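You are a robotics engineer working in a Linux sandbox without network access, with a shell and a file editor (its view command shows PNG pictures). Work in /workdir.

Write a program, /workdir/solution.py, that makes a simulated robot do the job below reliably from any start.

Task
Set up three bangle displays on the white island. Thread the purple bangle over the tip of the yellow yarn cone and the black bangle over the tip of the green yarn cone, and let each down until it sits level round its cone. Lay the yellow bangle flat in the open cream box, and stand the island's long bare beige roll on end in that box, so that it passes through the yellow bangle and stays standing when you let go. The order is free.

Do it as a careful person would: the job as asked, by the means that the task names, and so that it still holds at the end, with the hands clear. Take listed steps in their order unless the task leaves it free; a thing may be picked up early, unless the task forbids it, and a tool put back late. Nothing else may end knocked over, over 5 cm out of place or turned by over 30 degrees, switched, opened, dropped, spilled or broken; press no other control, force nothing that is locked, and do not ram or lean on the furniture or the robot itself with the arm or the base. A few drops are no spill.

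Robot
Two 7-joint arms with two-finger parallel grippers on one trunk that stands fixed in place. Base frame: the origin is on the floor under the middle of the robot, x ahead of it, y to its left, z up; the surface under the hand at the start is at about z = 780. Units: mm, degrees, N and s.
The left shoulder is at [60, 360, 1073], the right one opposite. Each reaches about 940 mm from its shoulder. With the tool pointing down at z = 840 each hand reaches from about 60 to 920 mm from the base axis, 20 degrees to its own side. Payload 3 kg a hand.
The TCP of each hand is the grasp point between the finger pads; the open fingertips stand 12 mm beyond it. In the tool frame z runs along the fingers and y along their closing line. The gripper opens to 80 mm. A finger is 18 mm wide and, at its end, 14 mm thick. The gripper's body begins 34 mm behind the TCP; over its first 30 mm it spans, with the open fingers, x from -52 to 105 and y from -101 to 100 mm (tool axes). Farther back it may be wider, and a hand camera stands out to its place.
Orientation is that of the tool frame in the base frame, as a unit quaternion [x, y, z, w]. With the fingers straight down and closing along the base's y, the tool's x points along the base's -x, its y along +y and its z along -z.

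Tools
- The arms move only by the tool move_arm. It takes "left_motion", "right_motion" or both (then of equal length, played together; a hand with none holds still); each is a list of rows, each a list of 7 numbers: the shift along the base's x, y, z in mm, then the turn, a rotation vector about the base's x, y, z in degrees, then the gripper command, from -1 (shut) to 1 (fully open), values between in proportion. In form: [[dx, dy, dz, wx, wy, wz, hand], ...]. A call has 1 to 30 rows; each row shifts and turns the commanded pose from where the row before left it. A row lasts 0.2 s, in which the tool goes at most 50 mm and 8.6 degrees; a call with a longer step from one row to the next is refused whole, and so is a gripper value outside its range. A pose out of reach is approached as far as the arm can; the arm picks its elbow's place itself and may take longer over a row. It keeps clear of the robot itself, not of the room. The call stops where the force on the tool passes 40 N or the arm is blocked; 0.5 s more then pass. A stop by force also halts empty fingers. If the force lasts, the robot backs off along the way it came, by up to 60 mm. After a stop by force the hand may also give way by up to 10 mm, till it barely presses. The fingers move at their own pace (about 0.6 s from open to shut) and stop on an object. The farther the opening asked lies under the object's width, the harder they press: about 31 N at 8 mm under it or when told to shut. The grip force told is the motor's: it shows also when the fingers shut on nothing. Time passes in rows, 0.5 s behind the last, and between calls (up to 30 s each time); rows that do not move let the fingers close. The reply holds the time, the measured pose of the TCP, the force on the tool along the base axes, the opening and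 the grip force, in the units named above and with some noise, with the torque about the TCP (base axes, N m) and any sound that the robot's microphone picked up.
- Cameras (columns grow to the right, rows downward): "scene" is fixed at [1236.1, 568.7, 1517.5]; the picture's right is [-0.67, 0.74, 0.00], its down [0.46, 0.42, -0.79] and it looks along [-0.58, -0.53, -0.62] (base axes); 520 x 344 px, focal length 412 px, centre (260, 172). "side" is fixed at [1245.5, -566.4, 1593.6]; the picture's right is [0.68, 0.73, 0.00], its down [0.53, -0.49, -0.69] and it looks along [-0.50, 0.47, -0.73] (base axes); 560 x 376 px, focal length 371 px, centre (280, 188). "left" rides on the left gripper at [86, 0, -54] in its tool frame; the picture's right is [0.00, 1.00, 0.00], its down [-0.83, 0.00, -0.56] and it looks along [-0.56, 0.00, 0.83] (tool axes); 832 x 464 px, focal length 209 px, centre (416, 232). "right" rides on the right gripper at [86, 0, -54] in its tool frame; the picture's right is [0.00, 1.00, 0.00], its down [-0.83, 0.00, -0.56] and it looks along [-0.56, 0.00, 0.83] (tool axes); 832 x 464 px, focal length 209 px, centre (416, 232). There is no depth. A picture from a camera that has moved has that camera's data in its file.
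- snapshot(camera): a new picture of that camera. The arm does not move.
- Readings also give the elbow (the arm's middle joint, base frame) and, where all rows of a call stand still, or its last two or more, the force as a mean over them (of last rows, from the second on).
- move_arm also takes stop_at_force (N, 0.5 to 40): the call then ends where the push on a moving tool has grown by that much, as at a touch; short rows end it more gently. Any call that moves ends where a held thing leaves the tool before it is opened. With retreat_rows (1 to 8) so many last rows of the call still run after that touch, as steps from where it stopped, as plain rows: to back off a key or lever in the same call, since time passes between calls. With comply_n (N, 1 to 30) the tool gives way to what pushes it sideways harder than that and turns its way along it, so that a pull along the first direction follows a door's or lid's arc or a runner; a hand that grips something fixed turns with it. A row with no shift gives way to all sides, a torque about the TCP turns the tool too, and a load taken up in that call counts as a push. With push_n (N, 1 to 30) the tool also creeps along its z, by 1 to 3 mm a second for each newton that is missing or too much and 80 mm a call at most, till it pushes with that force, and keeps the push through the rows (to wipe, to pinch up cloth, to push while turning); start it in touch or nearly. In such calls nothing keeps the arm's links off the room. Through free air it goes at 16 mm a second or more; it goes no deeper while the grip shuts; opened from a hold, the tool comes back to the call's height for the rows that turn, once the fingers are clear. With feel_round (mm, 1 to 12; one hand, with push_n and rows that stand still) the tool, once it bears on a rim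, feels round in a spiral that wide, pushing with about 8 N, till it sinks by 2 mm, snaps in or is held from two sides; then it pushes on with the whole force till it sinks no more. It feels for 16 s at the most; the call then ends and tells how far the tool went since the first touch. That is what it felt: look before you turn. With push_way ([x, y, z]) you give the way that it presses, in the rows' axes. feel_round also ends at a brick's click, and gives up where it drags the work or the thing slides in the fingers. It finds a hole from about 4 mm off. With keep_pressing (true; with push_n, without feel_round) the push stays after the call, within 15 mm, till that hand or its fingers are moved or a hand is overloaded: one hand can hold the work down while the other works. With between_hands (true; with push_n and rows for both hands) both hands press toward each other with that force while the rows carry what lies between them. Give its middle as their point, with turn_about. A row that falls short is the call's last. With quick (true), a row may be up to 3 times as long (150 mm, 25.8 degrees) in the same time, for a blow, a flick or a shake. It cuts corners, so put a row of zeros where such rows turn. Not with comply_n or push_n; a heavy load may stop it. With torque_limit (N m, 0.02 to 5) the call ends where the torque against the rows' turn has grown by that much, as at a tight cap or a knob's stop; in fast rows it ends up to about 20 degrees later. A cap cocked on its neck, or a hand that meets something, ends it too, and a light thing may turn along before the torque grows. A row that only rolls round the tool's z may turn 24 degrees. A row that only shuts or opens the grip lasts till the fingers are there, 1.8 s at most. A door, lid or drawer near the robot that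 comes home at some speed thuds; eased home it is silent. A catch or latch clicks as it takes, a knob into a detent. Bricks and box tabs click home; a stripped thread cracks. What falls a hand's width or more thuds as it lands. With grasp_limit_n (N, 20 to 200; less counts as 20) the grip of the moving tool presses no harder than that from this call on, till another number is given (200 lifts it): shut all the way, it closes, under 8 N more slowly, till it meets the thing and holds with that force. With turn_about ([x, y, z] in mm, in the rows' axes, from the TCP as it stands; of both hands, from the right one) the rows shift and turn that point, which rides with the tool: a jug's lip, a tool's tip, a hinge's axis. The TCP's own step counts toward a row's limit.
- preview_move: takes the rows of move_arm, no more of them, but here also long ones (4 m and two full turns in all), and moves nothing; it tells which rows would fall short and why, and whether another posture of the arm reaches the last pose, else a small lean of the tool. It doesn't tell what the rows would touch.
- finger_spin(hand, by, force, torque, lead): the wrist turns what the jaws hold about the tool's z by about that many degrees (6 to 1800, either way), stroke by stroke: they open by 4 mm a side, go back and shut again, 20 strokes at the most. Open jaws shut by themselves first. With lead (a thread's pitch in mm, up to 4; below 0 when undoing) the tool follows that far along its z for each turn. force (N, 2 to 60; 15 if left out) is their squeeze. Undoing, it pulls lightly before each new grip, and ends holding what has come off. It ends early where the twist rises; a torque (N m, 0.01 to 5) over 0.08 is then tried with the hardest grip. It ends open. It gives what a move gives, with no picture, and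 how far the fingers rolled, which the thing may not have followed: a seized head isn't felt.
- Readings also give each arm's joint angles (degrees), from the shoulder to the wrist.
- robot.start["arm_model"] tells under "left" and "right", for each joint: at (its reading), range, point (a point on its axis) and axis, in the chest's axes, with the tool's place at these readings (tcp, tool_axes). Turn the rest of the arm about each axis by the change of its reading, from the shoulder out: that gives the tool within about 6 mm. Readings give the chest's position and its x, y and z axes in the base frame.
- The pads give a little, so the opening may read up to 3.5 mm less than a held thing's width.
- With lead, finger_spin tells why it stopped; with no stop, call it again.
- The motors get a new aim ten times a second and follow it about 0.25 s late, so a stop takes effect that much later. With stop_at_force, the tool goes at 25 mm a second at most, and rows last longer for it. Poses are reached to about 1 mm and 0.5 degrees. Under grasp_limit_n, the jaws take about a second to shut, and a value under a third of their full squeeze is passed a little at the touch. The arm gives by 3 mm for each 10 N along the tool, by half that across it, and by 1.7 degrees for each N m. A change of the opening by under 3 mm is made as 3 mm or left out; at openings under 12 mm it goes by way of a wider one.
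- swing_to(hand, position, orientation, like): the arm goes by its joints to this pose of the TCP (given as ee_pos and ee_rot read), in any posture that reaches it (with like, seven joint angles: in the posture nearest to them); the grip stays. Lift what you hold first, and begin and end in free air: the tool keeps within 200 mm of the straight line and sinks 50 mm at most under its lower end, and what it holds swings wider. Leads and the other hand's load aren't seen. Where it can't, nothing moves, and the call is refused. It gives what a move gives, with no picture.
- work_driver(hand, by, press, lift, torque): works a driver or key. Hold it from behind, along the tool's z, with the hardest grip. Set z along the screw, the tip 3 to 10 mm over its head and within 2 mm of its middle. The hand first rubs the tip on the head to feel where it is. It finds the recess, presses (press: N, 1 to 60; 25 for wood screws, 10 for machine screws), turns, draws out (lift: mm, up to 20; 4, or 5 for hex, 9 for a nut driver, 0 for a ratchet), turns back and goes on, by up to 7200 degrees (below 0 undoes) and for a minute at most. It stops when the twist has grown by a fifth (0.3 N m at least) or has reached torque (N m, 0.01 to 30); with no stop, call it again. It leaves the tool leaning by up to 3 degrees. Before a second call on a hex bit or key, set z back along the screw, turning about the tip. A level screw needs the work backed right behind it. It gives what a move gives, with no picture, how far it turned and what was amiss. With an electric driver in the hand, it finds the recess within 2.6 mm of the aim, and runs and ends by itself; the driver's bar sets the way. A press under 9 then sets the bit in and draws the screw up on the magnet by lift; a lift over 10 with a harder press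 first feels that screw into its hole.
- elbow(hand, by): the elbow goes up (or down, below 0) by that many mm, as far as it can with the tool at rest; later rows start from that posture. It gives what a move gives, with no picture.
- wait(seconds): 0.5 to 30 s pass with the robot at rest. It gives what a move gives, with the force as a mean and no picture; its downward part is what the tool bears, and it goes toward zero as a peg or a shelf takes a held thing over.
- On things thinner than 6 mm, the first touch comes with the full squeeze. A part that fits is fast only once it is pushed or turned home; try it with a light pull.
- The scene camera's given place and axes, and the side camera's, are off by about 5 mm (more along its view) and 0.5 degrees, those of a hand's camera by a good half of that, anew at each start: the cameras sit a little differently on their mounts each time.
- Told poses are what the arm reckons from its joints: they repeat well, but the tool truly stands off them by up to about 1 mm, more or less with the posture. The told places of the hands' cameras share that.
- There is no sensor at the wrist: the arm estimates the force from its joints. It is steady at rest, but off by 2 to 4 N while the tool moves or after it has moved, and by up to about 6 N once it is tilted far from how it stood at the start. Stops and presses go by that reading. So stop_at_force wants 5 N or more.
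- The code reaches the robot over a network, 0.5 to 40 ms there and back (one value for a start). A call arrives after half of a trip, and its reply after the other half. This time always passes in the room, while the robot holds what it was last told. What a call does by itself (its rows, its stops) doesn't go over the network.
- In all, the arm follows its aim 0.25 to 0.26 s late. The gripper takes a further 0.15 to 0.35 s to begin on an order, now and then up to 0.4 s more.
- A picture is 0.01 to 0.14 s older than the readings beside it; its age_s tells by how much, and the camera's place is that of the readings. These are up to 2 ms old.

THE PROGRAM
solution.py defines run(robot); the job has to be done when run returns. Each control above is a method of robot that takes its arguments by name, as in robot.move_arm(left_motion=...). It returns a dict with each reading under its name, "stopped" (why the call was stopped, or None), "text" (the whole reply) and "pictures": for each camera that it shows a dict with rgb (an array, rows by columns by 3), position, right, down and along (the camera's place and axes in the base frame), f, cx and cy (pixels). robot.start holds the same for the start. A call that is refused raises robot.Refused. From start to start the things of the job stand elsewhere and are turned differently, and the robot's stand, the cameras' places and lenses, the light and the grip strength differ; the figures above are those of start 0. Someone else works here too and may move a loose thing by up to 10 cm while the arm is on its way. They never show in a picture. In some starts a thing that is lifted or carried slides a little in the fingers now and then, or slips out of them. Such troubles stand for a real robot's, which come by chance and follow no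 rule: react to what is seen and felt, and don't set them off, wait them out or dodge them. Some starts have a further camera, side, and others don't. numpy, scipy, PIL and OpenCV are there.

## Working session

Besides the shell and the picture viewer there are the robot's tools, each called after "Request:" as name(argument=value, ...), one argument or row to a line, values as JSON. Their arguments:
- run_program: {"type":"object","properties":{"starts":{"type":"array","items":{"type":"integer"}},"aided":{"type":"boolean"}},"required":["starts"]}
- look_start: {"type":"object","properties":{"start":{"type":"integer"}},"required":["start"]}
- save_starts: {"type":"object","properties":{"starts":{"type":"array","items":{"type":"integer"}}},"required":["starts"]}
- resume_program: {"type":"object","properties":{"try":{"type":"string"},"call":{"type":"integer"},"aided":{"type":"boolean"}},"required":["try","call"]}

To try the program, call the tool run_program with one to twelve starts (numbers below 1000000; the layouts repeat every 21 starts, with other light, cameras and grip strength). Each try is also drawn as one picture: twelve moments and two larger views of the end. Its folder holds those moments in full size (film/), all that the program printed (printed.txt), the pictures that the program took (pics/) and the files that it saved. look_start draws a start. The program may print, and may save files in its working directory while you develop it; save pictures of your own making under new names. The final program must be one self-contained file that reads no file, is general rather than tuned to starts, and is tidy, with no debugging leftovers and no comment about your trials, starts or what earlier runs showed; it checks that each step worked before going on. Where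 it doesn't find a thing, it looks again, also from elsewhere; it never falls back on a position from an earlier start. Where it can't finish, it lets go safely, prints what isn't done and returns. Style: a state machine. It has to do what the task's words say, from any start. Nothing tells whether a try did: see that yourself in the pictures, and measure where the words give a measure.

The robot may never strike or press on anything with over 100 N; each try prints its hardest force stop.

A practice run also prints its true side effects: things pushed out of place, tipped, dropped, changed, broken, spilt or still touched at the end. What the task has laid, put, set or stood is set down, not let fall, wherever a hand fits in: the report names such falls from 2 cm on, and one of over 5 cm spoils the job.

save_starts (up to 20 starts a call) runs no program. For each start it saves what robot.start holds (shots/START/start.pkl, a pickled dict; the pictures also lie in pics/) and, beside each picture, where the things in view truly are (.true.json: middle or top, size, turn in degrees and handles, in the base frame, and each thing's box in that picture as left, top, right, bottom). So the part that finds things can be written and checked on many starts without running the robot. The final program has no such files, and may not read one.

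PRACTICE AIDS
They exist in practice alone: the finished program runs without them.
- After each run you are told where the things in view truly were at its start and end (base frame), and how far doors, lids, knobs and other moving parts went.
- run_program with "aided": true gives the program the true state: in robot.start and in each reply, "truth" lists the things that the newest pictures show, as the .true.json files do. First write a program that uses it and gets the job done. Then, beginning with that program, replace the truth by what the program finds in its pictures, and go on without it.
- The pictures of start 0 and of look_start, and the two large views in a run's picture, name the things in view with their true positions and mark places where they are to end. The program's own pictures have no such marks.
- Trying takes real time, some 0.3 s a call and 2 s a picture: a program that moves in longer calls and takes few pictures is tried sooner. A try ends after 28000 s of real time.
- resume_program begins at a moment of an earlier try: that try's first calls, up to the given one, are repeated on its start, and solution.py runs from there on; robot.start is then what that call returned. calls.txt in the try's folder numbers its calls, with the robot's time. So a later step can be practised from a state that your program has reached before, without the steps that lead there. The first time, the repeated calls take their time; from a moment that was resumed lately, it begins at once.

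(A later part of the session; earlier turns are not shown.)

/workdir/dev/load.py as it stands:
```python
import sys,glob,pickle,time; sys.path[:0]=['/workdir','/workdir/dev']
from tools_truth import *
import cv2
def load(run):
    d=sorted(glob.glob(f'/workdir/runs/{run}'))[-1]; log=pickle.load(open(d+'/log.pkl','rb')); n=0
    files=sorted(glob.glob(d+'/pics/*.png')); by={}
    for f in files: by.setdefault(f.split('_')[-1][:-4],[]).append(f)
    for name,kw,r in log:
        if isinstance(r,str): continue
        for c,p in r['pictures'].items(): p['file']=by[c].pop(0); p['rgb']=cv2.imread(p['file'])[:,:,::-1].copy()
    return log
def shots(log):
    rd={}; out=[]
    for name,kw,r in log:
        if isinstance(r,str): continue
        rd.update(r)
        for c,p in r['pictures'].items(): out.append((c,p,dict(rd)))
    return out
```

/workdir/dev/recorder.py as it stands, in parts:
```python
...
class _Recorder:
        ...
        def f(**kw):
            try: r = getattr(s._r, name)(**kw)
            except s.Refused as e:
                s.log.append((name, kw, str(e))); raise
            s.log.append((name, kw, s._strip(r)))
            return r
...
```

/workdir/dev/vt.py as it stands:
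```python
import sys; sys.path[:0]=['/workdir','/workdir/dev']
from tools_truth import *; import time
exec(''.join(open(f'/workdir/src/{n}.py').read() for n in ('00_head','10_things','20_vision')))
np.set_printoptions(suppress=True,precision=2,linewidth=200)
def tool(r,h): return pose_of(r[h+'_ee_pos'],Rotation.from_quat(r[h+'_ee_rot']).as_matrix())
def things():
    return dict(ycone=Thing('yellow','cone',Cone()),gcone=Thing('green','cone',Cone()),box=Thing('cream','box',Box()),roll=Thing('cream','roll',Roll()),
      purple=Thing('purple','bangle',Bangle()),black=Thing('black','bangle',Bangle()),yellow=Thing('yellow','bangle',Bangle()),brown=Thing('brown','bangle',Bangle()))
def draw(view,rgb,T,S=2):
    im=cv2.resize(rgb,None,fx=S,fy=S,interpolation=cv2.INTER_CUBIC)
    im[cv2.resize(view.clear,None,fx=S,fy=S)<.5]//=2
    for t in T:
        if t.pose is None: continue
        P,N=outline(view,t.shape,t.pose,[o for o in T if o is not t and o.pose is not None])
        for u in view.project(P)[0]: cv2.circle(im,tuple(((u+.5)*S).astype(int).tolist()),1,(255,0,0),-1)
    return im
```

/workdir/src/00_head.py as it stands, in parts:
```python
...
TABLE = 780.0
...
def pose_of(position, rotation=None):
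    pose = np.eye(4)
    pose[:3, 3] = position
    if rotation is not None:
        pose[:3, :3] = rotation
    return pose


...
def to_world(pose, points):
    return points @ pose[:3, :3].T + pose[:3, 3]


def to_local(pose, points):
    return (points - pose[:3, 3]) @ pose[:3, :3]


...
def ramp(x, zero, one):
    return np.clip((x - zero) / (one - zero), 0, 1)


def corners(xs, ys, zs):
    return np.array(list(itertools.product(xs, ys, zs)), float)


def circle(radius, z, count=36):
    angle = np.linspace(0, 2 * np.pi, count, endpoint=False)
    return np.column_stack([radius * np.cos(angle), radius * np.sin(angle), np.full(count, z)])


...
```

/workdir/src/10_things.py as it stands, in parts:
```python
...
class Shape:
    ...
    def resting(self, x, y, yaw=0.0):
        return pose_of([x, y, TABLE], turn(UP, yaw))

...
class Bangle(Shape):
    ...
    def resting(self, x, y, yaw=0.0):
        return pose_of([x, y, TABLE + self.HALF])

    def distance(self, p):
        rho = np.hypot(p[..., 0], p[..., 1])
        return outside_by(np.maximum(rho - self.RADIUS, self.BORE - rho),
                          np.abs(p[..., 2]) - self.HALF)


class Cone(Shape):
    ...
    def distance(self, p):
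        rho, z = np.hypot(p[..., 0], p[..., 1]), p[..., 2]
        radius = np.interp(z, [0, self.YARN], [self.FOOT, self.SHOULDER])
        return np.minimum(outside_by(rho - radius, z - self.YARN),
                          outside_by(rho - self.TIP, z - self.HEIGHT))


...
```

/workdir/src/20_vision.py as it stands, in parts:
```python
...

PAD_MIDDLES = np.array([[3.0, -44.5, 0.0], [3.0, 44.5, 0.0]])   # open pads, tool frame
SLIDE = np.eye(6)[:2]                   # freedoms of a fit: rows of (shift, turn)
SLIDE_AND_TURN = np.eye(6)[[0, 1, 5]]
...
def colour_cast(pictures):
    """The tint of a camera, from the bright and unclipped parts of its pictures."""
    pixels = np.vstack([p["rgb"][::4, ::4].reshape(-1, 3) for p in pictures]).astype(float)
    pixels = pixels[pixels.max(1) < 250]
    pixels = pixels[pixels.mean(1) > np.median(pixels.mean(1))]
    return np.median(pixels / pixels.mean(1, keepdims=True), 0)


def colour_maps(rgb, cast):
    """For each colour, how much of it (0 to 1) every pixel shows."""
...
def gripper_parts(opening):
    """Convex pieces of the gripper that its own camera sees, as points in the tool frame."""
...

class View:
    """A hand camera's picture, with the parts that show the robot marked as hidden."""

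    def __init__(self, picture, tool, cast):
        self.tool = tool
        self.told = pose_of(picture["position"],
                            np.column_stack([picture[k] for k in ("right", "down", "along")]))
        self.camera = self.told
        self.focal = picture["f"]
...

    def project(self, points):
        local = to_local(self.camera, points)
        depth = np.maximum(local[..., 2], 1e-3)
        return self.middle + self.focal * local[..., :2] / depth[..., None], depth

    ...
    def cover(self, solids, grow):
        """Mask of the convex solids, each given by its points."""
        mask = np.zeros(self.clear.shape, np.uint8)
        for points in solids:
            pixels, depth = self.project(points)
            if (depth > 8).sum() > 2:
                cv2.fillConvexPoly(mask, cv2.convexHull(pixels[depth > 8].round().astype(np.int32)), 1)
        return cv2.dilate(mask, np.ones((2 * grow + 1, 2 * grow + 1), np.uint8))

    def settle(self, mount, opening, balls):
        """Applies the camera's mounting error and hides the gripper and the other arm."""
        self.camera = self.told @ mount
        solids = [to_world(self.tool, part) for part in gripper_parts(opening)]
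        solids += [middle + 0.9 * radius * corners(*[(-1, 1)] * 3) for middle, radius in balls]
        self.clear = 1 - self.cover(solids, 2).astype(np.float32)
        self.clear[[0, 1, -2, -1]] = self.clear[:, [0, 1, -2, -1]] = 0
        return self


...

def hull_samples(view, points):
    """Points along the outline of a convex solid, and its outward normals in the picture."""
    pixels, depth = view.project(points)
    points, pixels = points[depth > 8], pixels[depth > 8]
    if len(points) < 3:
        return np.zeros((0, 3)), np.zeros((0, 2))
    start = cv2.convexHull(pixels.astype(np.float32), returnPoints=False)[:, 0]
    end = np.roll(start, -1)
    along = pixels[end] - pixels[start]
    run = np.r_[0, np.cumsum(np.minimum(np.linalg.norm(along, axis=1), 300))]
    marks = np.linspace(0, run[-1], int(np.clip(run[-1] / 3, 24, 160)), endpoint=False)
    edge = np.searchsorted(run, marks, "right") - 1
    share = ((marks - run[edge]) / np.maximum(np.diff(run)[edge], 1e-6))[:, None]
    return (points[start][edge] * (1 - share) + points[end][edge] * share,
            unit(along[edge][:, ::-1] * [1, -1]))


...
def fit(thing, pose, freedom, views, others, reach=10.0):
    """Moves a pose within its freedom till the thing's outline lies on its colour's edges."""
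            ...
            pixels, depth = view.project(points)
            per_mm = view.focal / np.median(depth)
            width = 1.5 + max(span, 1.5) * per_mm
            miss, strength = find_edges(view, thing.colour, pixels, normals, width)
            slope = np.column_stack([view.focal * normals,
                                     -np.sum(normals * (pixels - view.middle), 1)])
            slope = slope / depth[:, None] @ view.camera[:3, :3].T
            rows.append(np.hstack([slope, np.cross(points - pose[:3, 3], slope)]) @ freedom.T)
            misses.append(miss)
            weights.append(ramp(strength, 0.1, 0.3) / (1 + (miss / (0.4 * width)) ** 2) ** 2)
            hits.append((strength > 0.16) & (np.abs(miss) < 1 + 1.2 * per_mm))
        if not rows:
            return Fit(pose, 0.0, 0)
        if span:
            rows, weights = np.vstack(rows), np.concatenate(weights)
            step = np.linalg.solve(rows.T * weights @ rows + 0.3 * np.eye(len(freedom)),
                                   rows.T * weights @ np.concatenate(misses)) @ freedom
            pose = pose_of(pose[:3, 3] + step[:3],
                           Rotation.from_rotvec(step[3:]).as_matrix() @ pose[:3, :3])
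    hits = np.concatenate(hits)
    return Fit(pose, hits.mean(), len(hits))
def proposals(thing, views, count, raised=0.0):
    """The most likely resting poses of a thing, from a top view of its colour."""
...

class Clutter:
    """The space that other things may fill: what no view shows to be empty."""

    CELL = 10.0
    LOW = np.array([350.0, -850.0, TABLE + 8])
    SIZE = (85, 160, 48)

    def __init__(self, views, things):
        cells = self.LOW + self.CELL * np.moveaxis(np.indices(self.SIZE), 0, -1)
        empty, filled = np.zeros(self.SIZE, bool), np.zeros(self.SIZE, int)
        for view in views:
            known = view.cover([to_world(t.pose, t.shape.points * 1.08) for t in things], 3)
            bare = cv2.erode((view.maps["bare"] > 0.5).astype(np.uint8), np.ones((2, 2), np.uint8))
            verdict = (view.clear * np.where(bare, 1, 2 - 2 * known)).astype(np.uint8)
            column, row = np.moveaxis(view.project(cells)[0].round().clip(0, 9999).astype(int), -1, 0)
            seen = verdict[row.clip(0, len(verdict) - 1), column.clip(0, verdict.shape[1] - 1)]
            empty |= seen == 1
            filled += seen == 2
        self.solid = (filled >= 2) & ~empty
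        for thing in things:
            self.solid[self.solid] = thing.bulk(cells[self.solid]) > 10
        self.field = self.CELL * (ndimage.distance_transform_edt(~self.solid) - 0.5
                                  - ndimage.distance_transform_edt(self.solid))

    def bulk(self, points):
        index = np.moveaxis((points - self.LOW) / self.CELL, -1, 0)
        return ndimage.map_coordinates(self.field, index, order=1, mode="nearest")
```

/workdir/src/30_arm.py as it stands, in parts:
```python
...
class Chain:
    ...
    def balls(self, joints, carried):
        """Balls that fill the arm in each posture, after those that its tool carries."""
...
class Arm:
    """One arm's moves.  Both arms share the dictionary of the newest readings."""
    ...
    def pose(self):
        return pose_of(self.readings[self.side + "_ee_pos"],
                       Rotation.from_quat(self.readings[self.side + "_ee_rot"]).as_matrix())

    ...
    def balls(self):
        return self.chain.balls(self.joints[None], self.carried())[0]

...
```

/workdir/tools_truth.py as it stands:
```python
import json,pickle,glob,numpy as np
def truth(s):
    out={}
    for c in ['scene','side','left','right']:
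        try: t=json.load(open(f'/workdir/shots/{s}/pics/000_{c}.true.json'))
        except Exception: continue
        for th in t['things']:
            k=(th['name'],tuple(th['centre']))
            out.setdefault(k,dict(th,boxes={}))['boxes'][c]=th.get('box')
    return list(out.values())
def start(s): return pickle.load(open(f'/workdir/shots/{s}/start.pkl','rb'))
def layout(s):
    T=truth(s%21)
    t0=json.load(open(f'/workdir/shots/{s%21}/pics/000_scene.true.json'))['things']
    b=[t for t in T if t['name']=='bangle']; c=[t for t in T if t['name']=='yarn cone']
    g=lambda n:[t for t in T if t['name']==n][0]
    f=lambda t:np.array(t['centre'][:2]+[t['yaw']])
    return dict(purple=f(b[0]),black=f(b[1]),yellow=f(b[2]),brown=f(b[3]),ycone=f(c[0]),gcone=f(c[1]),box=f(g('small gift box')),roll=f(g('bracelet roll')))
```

View /workdir/v/sheet.png

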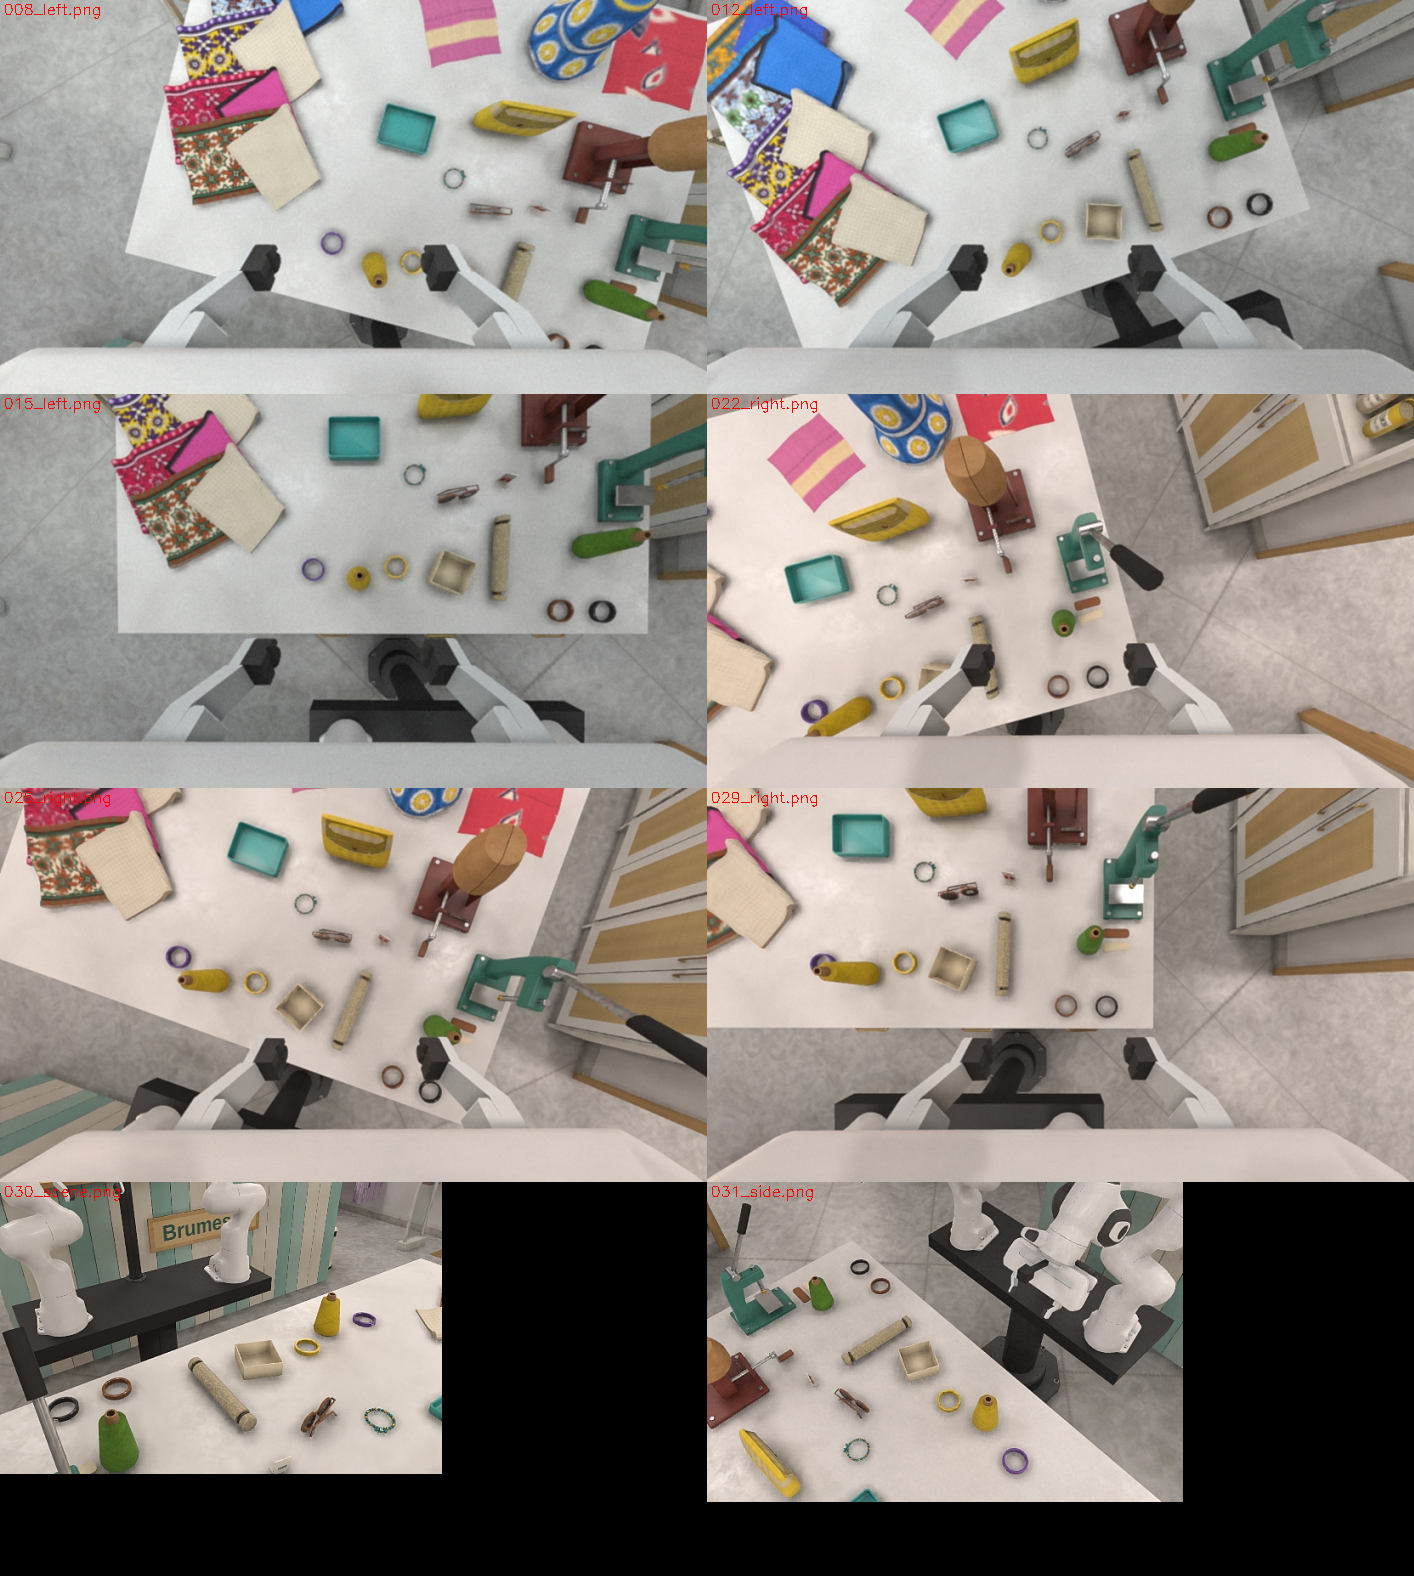

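```bash
cd /workdir; cat > /tmp/a.py <<'EOF'
exec(open('/workdir/dev/vt.py').read()); from load import *
for s in (42,43,47,48):
    sh=shots(load(f'009_start{s}'))
    for h in('left','right'):
        ls=[x for x in sh if x[0]==h]; cast=colour_cast([x[1] for x in ls]); vs=[View(p,tool(r,h),cast) for c,p,r in ls]
        print(s,h,*[to_local(v.tool,v.told[:3,3])-[86,0,-54] for v in vs],'|',*[Rotation.from_matrix(v.tool[:3,:3].T@v.told[:3,:3]@(vs[0].tool[:3,:3].T@vs[0].told[:3,:3]).T).as_rotvec(degrees=True) for v in vs[1:]], vs[0].tool[:3,:3].T@vs[0].told[:3,2])
np.set_printoptions(precision=1)
for h in('left','right'):
    print(h,np.array([to_local(tool(start(s),h),start(s)['pictures'][h]['position'])-[86,0,-54] for s in range(40)]).T)
    print([start(s)['pictures'][h]['f'] for s in range(40)])
EOF
python3 /tmp/a.py
```

```text
42 left [0.3 0.3 0.3] [ 0.13 -0.03  0.2 ] [-0.   -0.11  0.21] [0.09 0.15 0.05] | [ 0.05 -0.07  0.09] [ 0.1  -0.07  0.03] [0.15 0.   0.05] [-0.56  0.    0.83]
42 right [ 1.11 -0.7   0.17] [-0.18  0.67 -0.64] [-0.62 -0.07 -0.79] [-0.54  0.17 -0.59] | [ 0.13 -0.04 -0.05] [ 0.07  0.08 -0.04] [ 0.13  0.   -0.07] [-0.56  0.    0.83]
43 left [0.  0.3 0.5] [-0.17  0.14  0.34] [-0.12 -0.01  0.16] [0.03 0.33 0.5 ] | [-0.07 -0.38 -0.07] [-0.15 -0.23 -0.06] [-0.09 -0.35 -0.02] [-0.56 -0.    0.83]
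43 right [ 1.1 -0.2 -0.1] [-0.47  0.29 -0.36] [-0.54  0.01 -0.55] [-0.56 -0.01 -0.69] | [-0.15 -0.3  -0.14] [-0.01 -0.3  -0.03] [-0.06 -0.34 -0.12] [-0.56 -0.    0.83]
47 left [ 2.2 -0.2  1.9] [1.89 0.14 1.5 ] [1.52 0.26 1.58] [1.98 0.11 1.35] | [ 0.04 -0.11  0.06] [ 0.14 -0.19  0.06] [ 0.09 -0.14  0.02] [-0.56  0.    0.83]
47 right [0.1  0.83 0.  ] [ 0.15 -0.98  0.03] [ 0.71 -0.91  0.58] [ 0.84 -1.09  0.23] | [ 0.12 -0.16  0.03] [0.15 0.04 0.07] [ 0.12 -0.12  0.02] [-0.56  0.    0.83]
48 left [0.5 0.1 0.2] [-0.37 -0.11  0.41] [-0.24 -0.4   0.33] [-0.06 -0.24  0.  ] | [-0.04  0.33  0.06] [ 0.05  0.26 -0.01] [-0.03  0.37  0.04] [-0.56  0.    0.83]
48 right [-0.91 -0.4  -0.07] [1.12 0.22 0.23] [0.85 0.9  0.57] [0.46 0.32 0.48] | [-0.06  0.3  -0.07] [-0.04  0.24 -0.04] [-0.06  0.39 -0.02] [-0.56 -0.    0.83]
left [[ 0.1  0.2  0.1  0.2  0.3  0.   0.   0.6  0.1  0.   0.5  0.2  0.3  0.3  0.3 -0.1  0.1  0.3 -0.1 -0.   0.   0.  -0.   0.3  0.4  0.3  0.3  0.1  0.4  0.4  0.2  0.2  0.1  0.3  0.1  0.4  0.3  0.3  0.3
   0.7]
 [ 0.3 -0.1 -0.2  0.3 -0.2  0.2  0.1  0.1  0.4  0.  -0.2  0.   0.   0.1 -0.2  0.2  0.4 -0.1  0.1  0.2  0.2 -0.1 -0.3  0.1  0.2 -0.1 -0.1 -0.2  0.2  0.2 -0.5  0.1 -0.2  0.3  0.3 -0.1  0.1  0.4  0.5
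  -0.1]
 [ 0.2  0.1  0.4  0.2  0.4  0.4  0.3  0.2  0.5  0.5  0.5  0.3  0.1 -0.1  0.3  0.4  0.3  0.2  0.4  0.4  0.4  0.5  0.6  0.4  0.6  0.2  0.1  0.3  0.2  0.6  0.2  0.4  0.3  0.4  0.2  0.2  0.1  0.   0.3
   0. ]]
[209.0, 209.0, 209.0, 209.0, 209.0, 209.0, 209.0, 209.0, 209.0, 209.0, 209.0, 209.0, 209.0, 209.0, 209.0, 209.0, 209.0, 209.0, 209.0, 209.0, 209.0, 209.0, 209.0, 209.0, 209.0, 209.0, 209.0, 209.0, 209.0, 209.0, 209.0, 209.0, 209.0, 209.0, 209.0, 209.0, 209.0, 209.0, 209.0, 209.0]
right [[ 0.9  1.2  1.8  0.5 -0.5  1.1  0.7 -0.1  0.8  1.4 -0.7  0.2 -0.9  0.1 -0.1  2.2  0.8 -0.5  1.2  1.   1.1  1.3 -0.2  0.   0.7 -0.6 -0.4  1.1  0.4 -0.4  0.1  0.4  0.8  0.3  0.5 -0.5 -0.6 -0.5  0.5
  -0.7]
 [-0.6 -0.1 -0.  -0.8 -0.5 -0.9 -1.  -0.9 -0.6 -0.2  0.5 -1.   0.2 -0.7  0.8  0.1  0.9  0.8 -0.6 -0.6 -0.2  0.7  1.  -0.8 -0.4 -0.6  0.4 -0.1 -0.8 -0.8  1.   0.8  0.1 -0.7 -1.1 -0.4 -0.4 -0.3 -0.3
  -0.1]
 [-0.2 -0.2  0.4 -0.1 -0.   0.1 -0.3 -0.2 -0.2  0.2  0.   0.1 -0.2 -0.1 -0.1  0.5 -0.2 -0.2 -0.1  0.1 -0.3 -0.3 -0.1  0.1 -0.1 -0.   0.  -0.1 -0.1 -0.2 -0.2 -0.2  0.  -0.  -0.3 -0.2 -0.1  0.2 -0.1
  -0.1]]
[209.0, 209.0, 209.0, 209.0, 209.0, 209.0, 209.0, 209.0, 209.0, 209.0, 209.0, 209.0, 209.0, 209.0, 209.0, 209.0, 209.0, 209.0, 209.0, 209.0, 209.0, 209.0, 209.0, 209.0, 209.0, 209.0, 209.0, 209.0, 209.0, 209.0, 209.0, 209.0, 209.0, 209.0, 209.0, 209.0, 209.0, 209.0, 209.0, 209.0]
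```

```bash
cd /workdir; python3 - <<'EOF'
s=open('src/20_vision.py').read()
s=s.replace("[[3.0, -44.5, 0.0], [3.0, 44.5, 0.0]]","[[3.0, -43.95, 0.0], [3.0, 43.95, 0.0]]")
a=s.index("class View:"); b=s.index("    def project(self")
s=s[:a]+'''def camera_pose(picture):
    return pose_of(picture["position"], np.column_stack([picture[k] for k in ("right", "down", "along")]))


class View:
    """A picture with its camera's pose.  Where it shows the robot, it is not clear."""

    def __init__(self, picture, cast, camera, balls, solids=()):
        self.camera = camera
        self.focal = picture["f"]
        self.middle = np.array([picture["cx"], picture["cy"]]) - 0.5
        self.maps = colour_maps(picture["rgb"], cast)
        cubes = [ball[:3] + 0.9 * ball[3] * corners(*[(-1, 1)] * 3) for ball in balls]
        self.clear = 1 - self.cover([*solids, *cubes], 2).astype(np.float32)
        self.clear[[0, 1, -2, -1]] = self.clear[:, [0, 1, -2, -1]] = 0

'''+s[b:]
s=s.replace("mask = np.zeros(self.clear.shape, np.uint8)",'mask = np.zeros(self.maps["light"].shape, np.uint8)')
a=s.index("    def settle(self"); b=s.index("def hull_samples")
s=s[:a].rstrip()+'''


def camera_mount(pictures, cast, told):
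    """A hand camera's pose in the tool frame, from where the open pads lie in its pictures."""
    light = np.max([colour_maps(p["rgb"], cast)["light"] for p in pictures], 0)
    dark = cv2.morphologyEx((light < 0.45).astype(np.uint8), cv2.MORPH_OPEN, np.ones((5, 5), np.uint8))
    _, _, stats, middles = cv2.connectedComponentsWithStats(dark)
    middles = middles[1:][stats[1:, cv2.CC_STAT_AREA] > 600]
    focal, middle = pictures[0]["f"], np.array([pictures[0]["cx"], pictures[0]["cy"]]) - 0.5

    def mount(x):
        return told @ pose_of(x[:3], Rotation.from_rotvec(x[3:], degrees=True).as_matrix())

    def pixels(x):
        pads = to_local(mount(x), PAD_MIDDLES)
        return middle + focal * pads[:, :2] / pads[:, 2:]

    gaps = np.linalg.norm(pixels(np.zeros(6))[:, None] - middles, axis=2)
    if not len(middles) or gaps.min(1).max() > 35:
        return told
    found, spread = middles[gaps.argmin(1)], np.array([2, 2, 4, 0.3, 0.3, 0.3])
    return mount(optimize.least_squares(
        lambda x: np.r_[(pixels(x) - found).ravel() / 0.4, x / spread], np.zeros(6)).x)


'''+s[b:]
a=s.index("class Clutter:")
s=s[:a]+'''class Clutter:
    """The space that other things may fill: what no view shows to be empty."""

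    CELL = 10.0
    LOW = np.array([350.0, -850.0, TABLE + 8])
    SIZE = (85, 160, 46)

    def __init__(self, views, far_views, things):
        cells = self.LOW + self.CELL * np.moveaxis(np.indices(self.SIZE), 0, -1)
        empty, filled = np.zeros(self.SIZE, bool), np.zeros(self.SIZE, int)
        for view in views + far_views:
            known = view.cover([to_world(t.pose, t.shape.points * 1.08) for t in things], 3)
            doubt = np.ones((7, 7) if view in far_views else (3, 3), np.uint8)
            bare = cv2.erode((view.maps["bare"] > 0.5).astype(np.uint8), doubt)
            verdict = (view.clear * np.where(bare, 1, 2 - 2 * known)).astype(np.uint8)
            column, row = np.moveaxis(view.project(cells)[0].round().clip(0, 9999).astype(int), -1, 0)
            seen = verdict[row.clip(0, len(verdict) - 1), column.clip(0, verdict.shape[1] - 1)]
            empty |= seen == 1
            filled += seen == 2
        solid = (filled >= 2) & ~empty
        for thing in things:
            solid[solid] = thing.bulk(cells[solid]) > 12
        self.raw = solid.copy()
        labels, _ = ndimage.label(solid, np.ones((3, 3, 3)))
        standing = solid & np.isin(labels, labels[:, :, 0])
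        self.solid = standing
        self.field = self.CELL * (ndimage.distance_transform_edt(~self.solid) - 0.5
                                  - ndimage.distance_transform_edt(self.solid))

    def bulk(self, points):
        index = np.moveaxis((points - self.LOW) / self.CELL, -1, 0)
        return ndimage.map_coordinates(self.field, index, order=1, mode="nearest")


'''
open('src/20_vision.py','w').write(s)
s=open('dev/vt.py').read().replace("'20_vision')","'20_vision','30_arm','40_plan')")
s+='''
from load import *
def views_of(run,upto=999):
    sh=shots(load(run)); rd0=sh[0][2]; V=[];F=[];P=[]; sh=sh[:upto]
    for h,o in(('left','right'),('right','left')):
        ls=[x for x in sh if x[0]==h]; pics=[x[1] for x in ls[:4]]; cast=colour_cast(pics)
        told=np.linalg.inv(tool(ls[3][2],h))@camera_pose(ls[3][1]); m=camera_mount(pics,cast,told)
        for c,p,r in ls[1:]:
            t=tool(r,h); b=Arm(None,o,r).balls()
            V.append(View(p,cast,t@m,b,[to_world(t,g) for g in gripper_parts(r[h+'_gripper_width'])])); V[-1].rgb=p['rgb']; V[-1].tool=t; V[-1].mount=np.linalg.inv(told)@m; V[-1].r=r
    for c,p,r in sh[4:]:
        if c in('scene','side'): F.append(View(p,colour_cast([p]),camera_pose(p),np.vstack([Arm(None,h,r).balls() for h in('left','right')]))); F[-1].rgb=p['rgb']
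    return V,F,sh[-1][2]
'''
open('dev/vt.py','w').write(s)
EOF
cat > /tmp/f.py <<'EOF'
exec(open('/workdir/dev/vt.py').read())
ims=[]
for s in range(42,53):
    V,F,rd=views_of(f'009_start{s}'); T=things(); L=layout(s); out=[]
    for k,t in T.items():
        others=[o for o in T.values() if o.pose is not None]
        fs=[fit(t,p,SLIDE if len(t.shape.turns)==1 else SLIDE_AND_TURN,V,others,12) for p in proposals(t,V,4)]
        fs=[f for f in fs if all(o.distance(to_world(f.pose,t.shape.points*.9)).min()>-4 and o.distance(f.pose[:3,3])>-4 for o in others)]
        fs.sort(key=lambda f:-f.support); b=fs[0]; t.pose=b.pose
        out.append(f"{k} {np.linalg.norm(b.pose[:2,3]-L[k][:2]):.1f} {b.support:.2f}/{fs[1].support if len(fs)>1 else 0:.2f}")
    print(s,*out,sep=' | ')
    C=Clutter(V,F,list(T.values()))
    if s in(42,45,48,52):
      row=[]
      for S in(C.raw,C.solid):
        H=(S*np.arange(1,47)).max(2)*10
        im=cv2.resize(cv2.applyColorMap(np.sqrt(H/460*255**2).astype(np.uint8),cv2.COLORMAP_JET)[::-1,::-1],(640,340),interpolation=0)
        for k,v in L.items(): cv2.circle(im,(int((740-v[1])*.4),int((1190-v[0])*.4)),15,(255,255,255),1)
        row.append(im)
      ims.append(np.hstack(row))
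cv2.imwrite('v/fit.png',np.vstack(ims))
EOF
python3 /tmp/f.py
```

```text
42 | ycone 0.9 0.91/0.50 | gcone 2.2 0.85/0.00 | box 0.8 0.94/0.26 | roll 1.2 0.93/0.17 | purple 1.6 0.85/0.10 | black 1.1 0.82/0.29 | yellow 0.3 0.84/0.17 | brown 0.4 0.80/0.28
43 | ycone 3.8 0.89/0.49 | gcone 3.0 0.83/0.00 | box 3.6 0.99/0.23 | roll 5.4 0.94/0.12 | purple 4.4 0.81/0.00 | black 3.9 0.77/0.13 | yellow 4.7 0.86/0.00 | brown 4.4 0.77/0.21
44 | ycone 1.1 0.88/0.43 | gcone 0.6 0.79/0.00 | box 1.0 0.84/0.28 | roll 0.7 0.92/0.10 | purple 0.8 0.84/0.00 | black 0.9 0.85/0.28 | yellow 0.7 0.88/0.00 | brown 0.8 0.76/0.24
45 | ycone 0.9 0.87/0.21 | gcone 2.1 0.76/0.00 | box 4.0 0.96/0.22 | roll 2.1 0.94/0.18 | purple 2.8 0.77/0.00 | black 3.2 0.79/0.13 | yellow 3.6 0.75/0.13 | brown 3.9 0.83/0.24
46 | ycone 0.4 0.82/0.40 | gcone 1.8 0.82/0.00 | box 0.7 0.97/0.17 | roll 0.7 0.88/0.16 | purple 8.2 0.57/0.00 | black 0.2 0.80/0.13 | yellow 0.4 0.77/0.00 | brown 1.6 0.75/0.13
47 | ycone 0.7 0.89/0.10 | gcone 1.3 0.84/0.00 | box 0.4 0.89/0.18 | roll 1.3 0.90/0.15 | purple 1.2 0.77/0.00 | black 0.8 0.64/0.31 | yellow 1.2 0.78/0.00 | brown 1.2 0.77/0.24
48 | ycone 2.6 0.82/0.41 | gcone 1.3 0.77/0.00 | box 2.5 0.96/0.15 | roll 1.7 0.94/0.15 | purple 3.0 0.79/0.00 | black 2.8 0.80/0.26 | yellow 3.3 0.80/0.00 | brown 2.4 0.79/0.18
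49 | ycone 2.0 0.85/0.34 | gcone 1.5 0.78/0.00 | box 0.5 0.94/0.20 | roll 1.7 0.92/0.14 | purple 0.6 0.78/0.00 | black 1.0 0.81/0.20 | yellow 1.3 0.74/0.00 | brown 0.8 0.73/0.19
50 | ycone 0.8 0.86/0.14 | gcone 0.7 0.71/0.00 | box 1.8 0.99/0.19 | roll 2.7 0.92/0.13 | purple 2.0 0.79/0.00 | black 1.9 0.83/0.23 | yellow 2.0 0.77/0.00 | brown 2.3 0.81/0.22
51 | ycone 1.2 0.85/0.06 | gcone 2.8 0.79/0.00 | box 0.2 0.97/0.26 | roll 2.6 0.87/0.26 | purple 0.1 0.83/0.00 | black 1.2 0.87/0.24 | yellow 0.8 0.77/0.00 | brown 1.7 0.84/0.25
52 | ycone 3.1 0.83/0.24 | gcone 3.4 0.77/0.00 | box 2.9 0.98/0.22 | roll 2.9 0.88/0.21 | purple 2.7 0.71/0.00 | black 3.2 0.69/0.24 | yellow 2.9 0.84/0.01 | brown 2.4 0.76/0.32
```

View /workdir/v/fit.png

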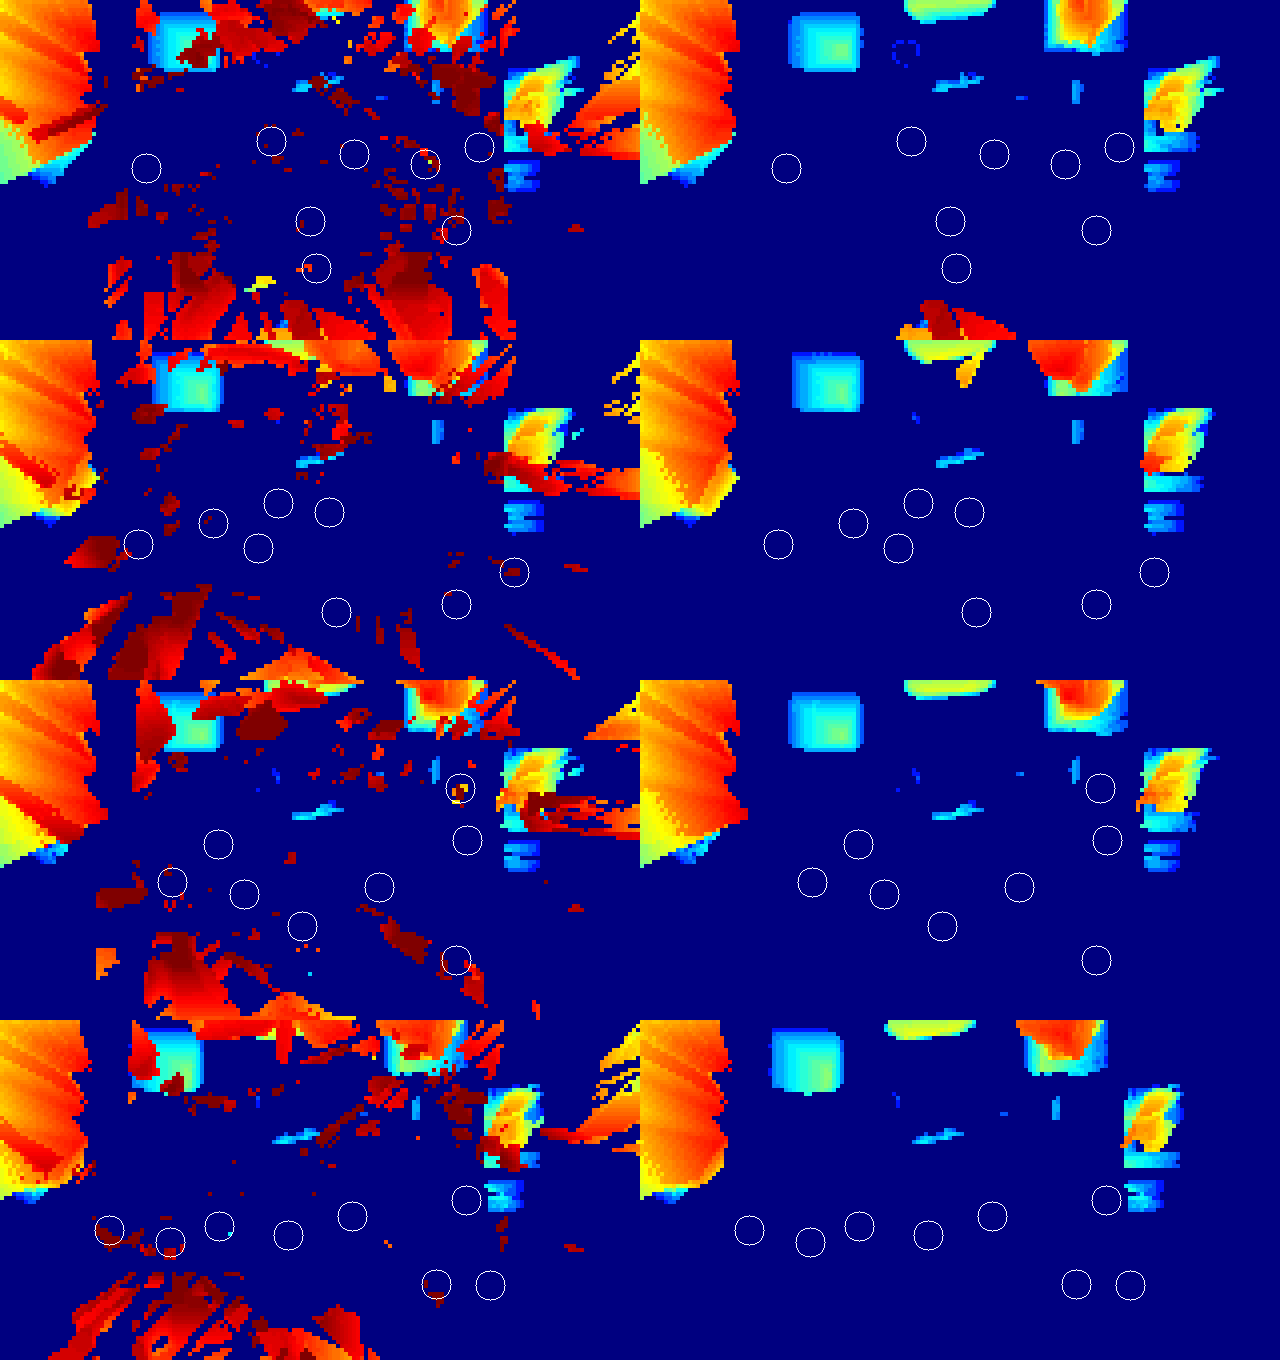

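```bash
cd /workdir; cat > /tmp/g.py <<'EOF'
exec(open('/workdir/dev/vt.py').read())
V,F,rd=views_of('009_start46'); T=things(); L=layout(46); t=T['purple']
ps=proposals(t,V,4); print([p[:2,3] for p in ps],L['purple'])
f=fit(t,ps[0],SLIDE,V,[],12); print(f.pose[:3,3],f.support,f.seen); t.pose=f.pose
for v in V: g=fit(t,t.shape.resting(*L['purple']),SLIDE,[v],[],6); print(g.pose[:3,3],g.support,g.seen)
ims=[]
for v in V:
    u=v.project(t.place)[0].astype(int); S=6
    im=draw(v,v.rgb,[t],S); m=cv2.resize((v.maps['purple']*255).astype(np.uint8),None,fx=S,fy=S,interpolation=0)[...,None].repeat(3,2)
    c=lambda a:np.pad(a,((600,600),(600,600),(0,0)))[600+(u[1]-20)*S:600+(u[1]+20)*S,600+(u[0]-20)*S:600+(u[0]+20)*S]
    ims.append(np.vstack([c(im),c(m)]))
cv2.imwrite('v/fit.png',np.hstack(ims)[:,:,::-1])
EOF
python3 /tmp/g.py
```

```text
[array([670., 468.])] [668. 462. 159.]
[669.26 470.12 788.  ] 0.5709876543209876 324
[668.3  460.02 788.  ] 0.9558823529411765 68
[668. 462. 788.] 0.0 0
[668.4  460.85 788.  ] 1.0 68
[668.47 472.22 788.  ] 0.7936507936507936 63
[668.41 469.41 788.  ] 0.8412698412698413 63
[670.12 470.81 788.  ] 0.8064516129032258 62
```

View /workdir/v/fit.png

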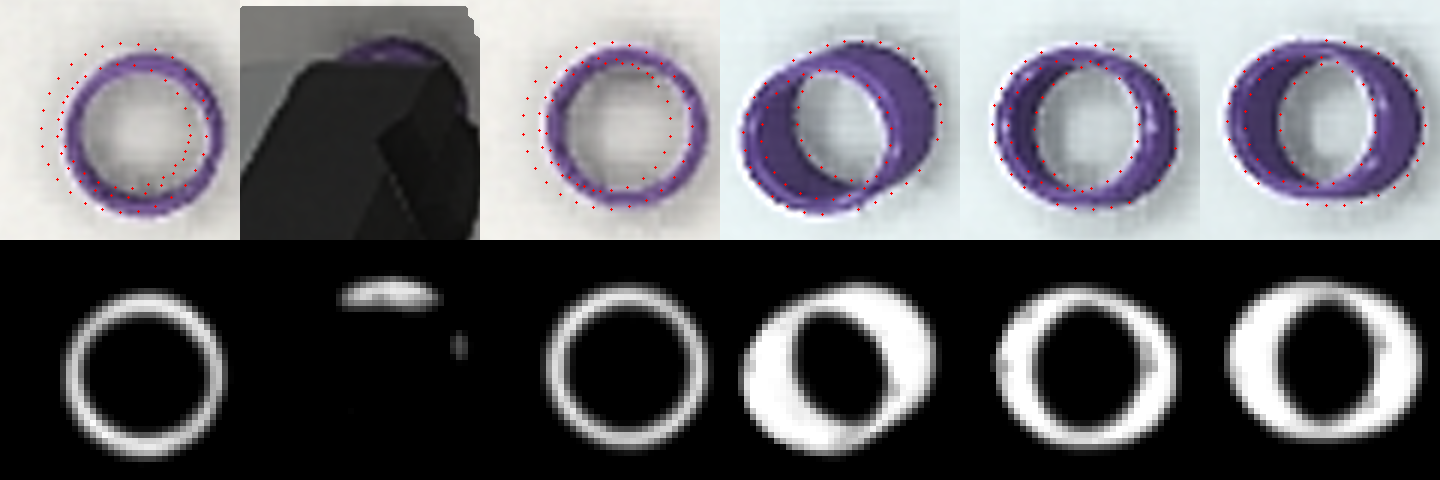

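```bash
cd /workdir; python3 - <<'EOF'
s=open('src/20_vision.py').read()
s=s.replace("""            misses.append(miss)
            weights.append(ramp(strength, 0.1, 0.3) / (1 + (miss / (0.4 * width)) ** 2) ** 2)
            hits.append((strength > 0.16) & (np.abs(miss) < 1 + 1.2 * per_mm))
""","""            misses.append(miss)
            stretch = 1 + np.sum((pixels - view.middle) ** 2, 1) / view.focal ** 2
            weights.append(ramp(strength, 0.1, 0.3) / (stretch + (miss / (0.4 * width)) ** 2) ** 2)
            hits.append((strength > 0.16) & (np.abs(miss) < stretch + 1.2 * per_mm))
""")
open('src/20_vision.py','w').write(s)
EOF
cat > /tmp/h.py <<'EOF'
exec(open('/workdir/dev/vt.py').read())
import json,re
def pic(run,n,h):
    f=f'/workdir/runs/{run}_start0/pics/{n:03d}_{h}'; j=json.load(open(f+'.json')); j['rgb']=cv2.imread(f+'.png')[:,:,::-1].copy(); return j
st=start(0); p0=st['pictures']['right']; print([k for k in pic('006',4,'right') if k!='rgb'])
EOF
python3 /tmp/h.py; cat runs/006_start0/pics/004_right.json
```

```text
['position', 'right', 'down', 'along', 'f', 'cx', 'cy', 'age_s']
{"position": [847.3, -462.8, 1035.1], "right": [-0.172, -0.9851, 0.0022], "down": [-0.9801, 0.1709, -0.1014], "along": [0.0995, -0.0196, -0.9949], "f": 209.0, "cx": 416.0, "cy": 232.0, "age_s": 0.02}
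```

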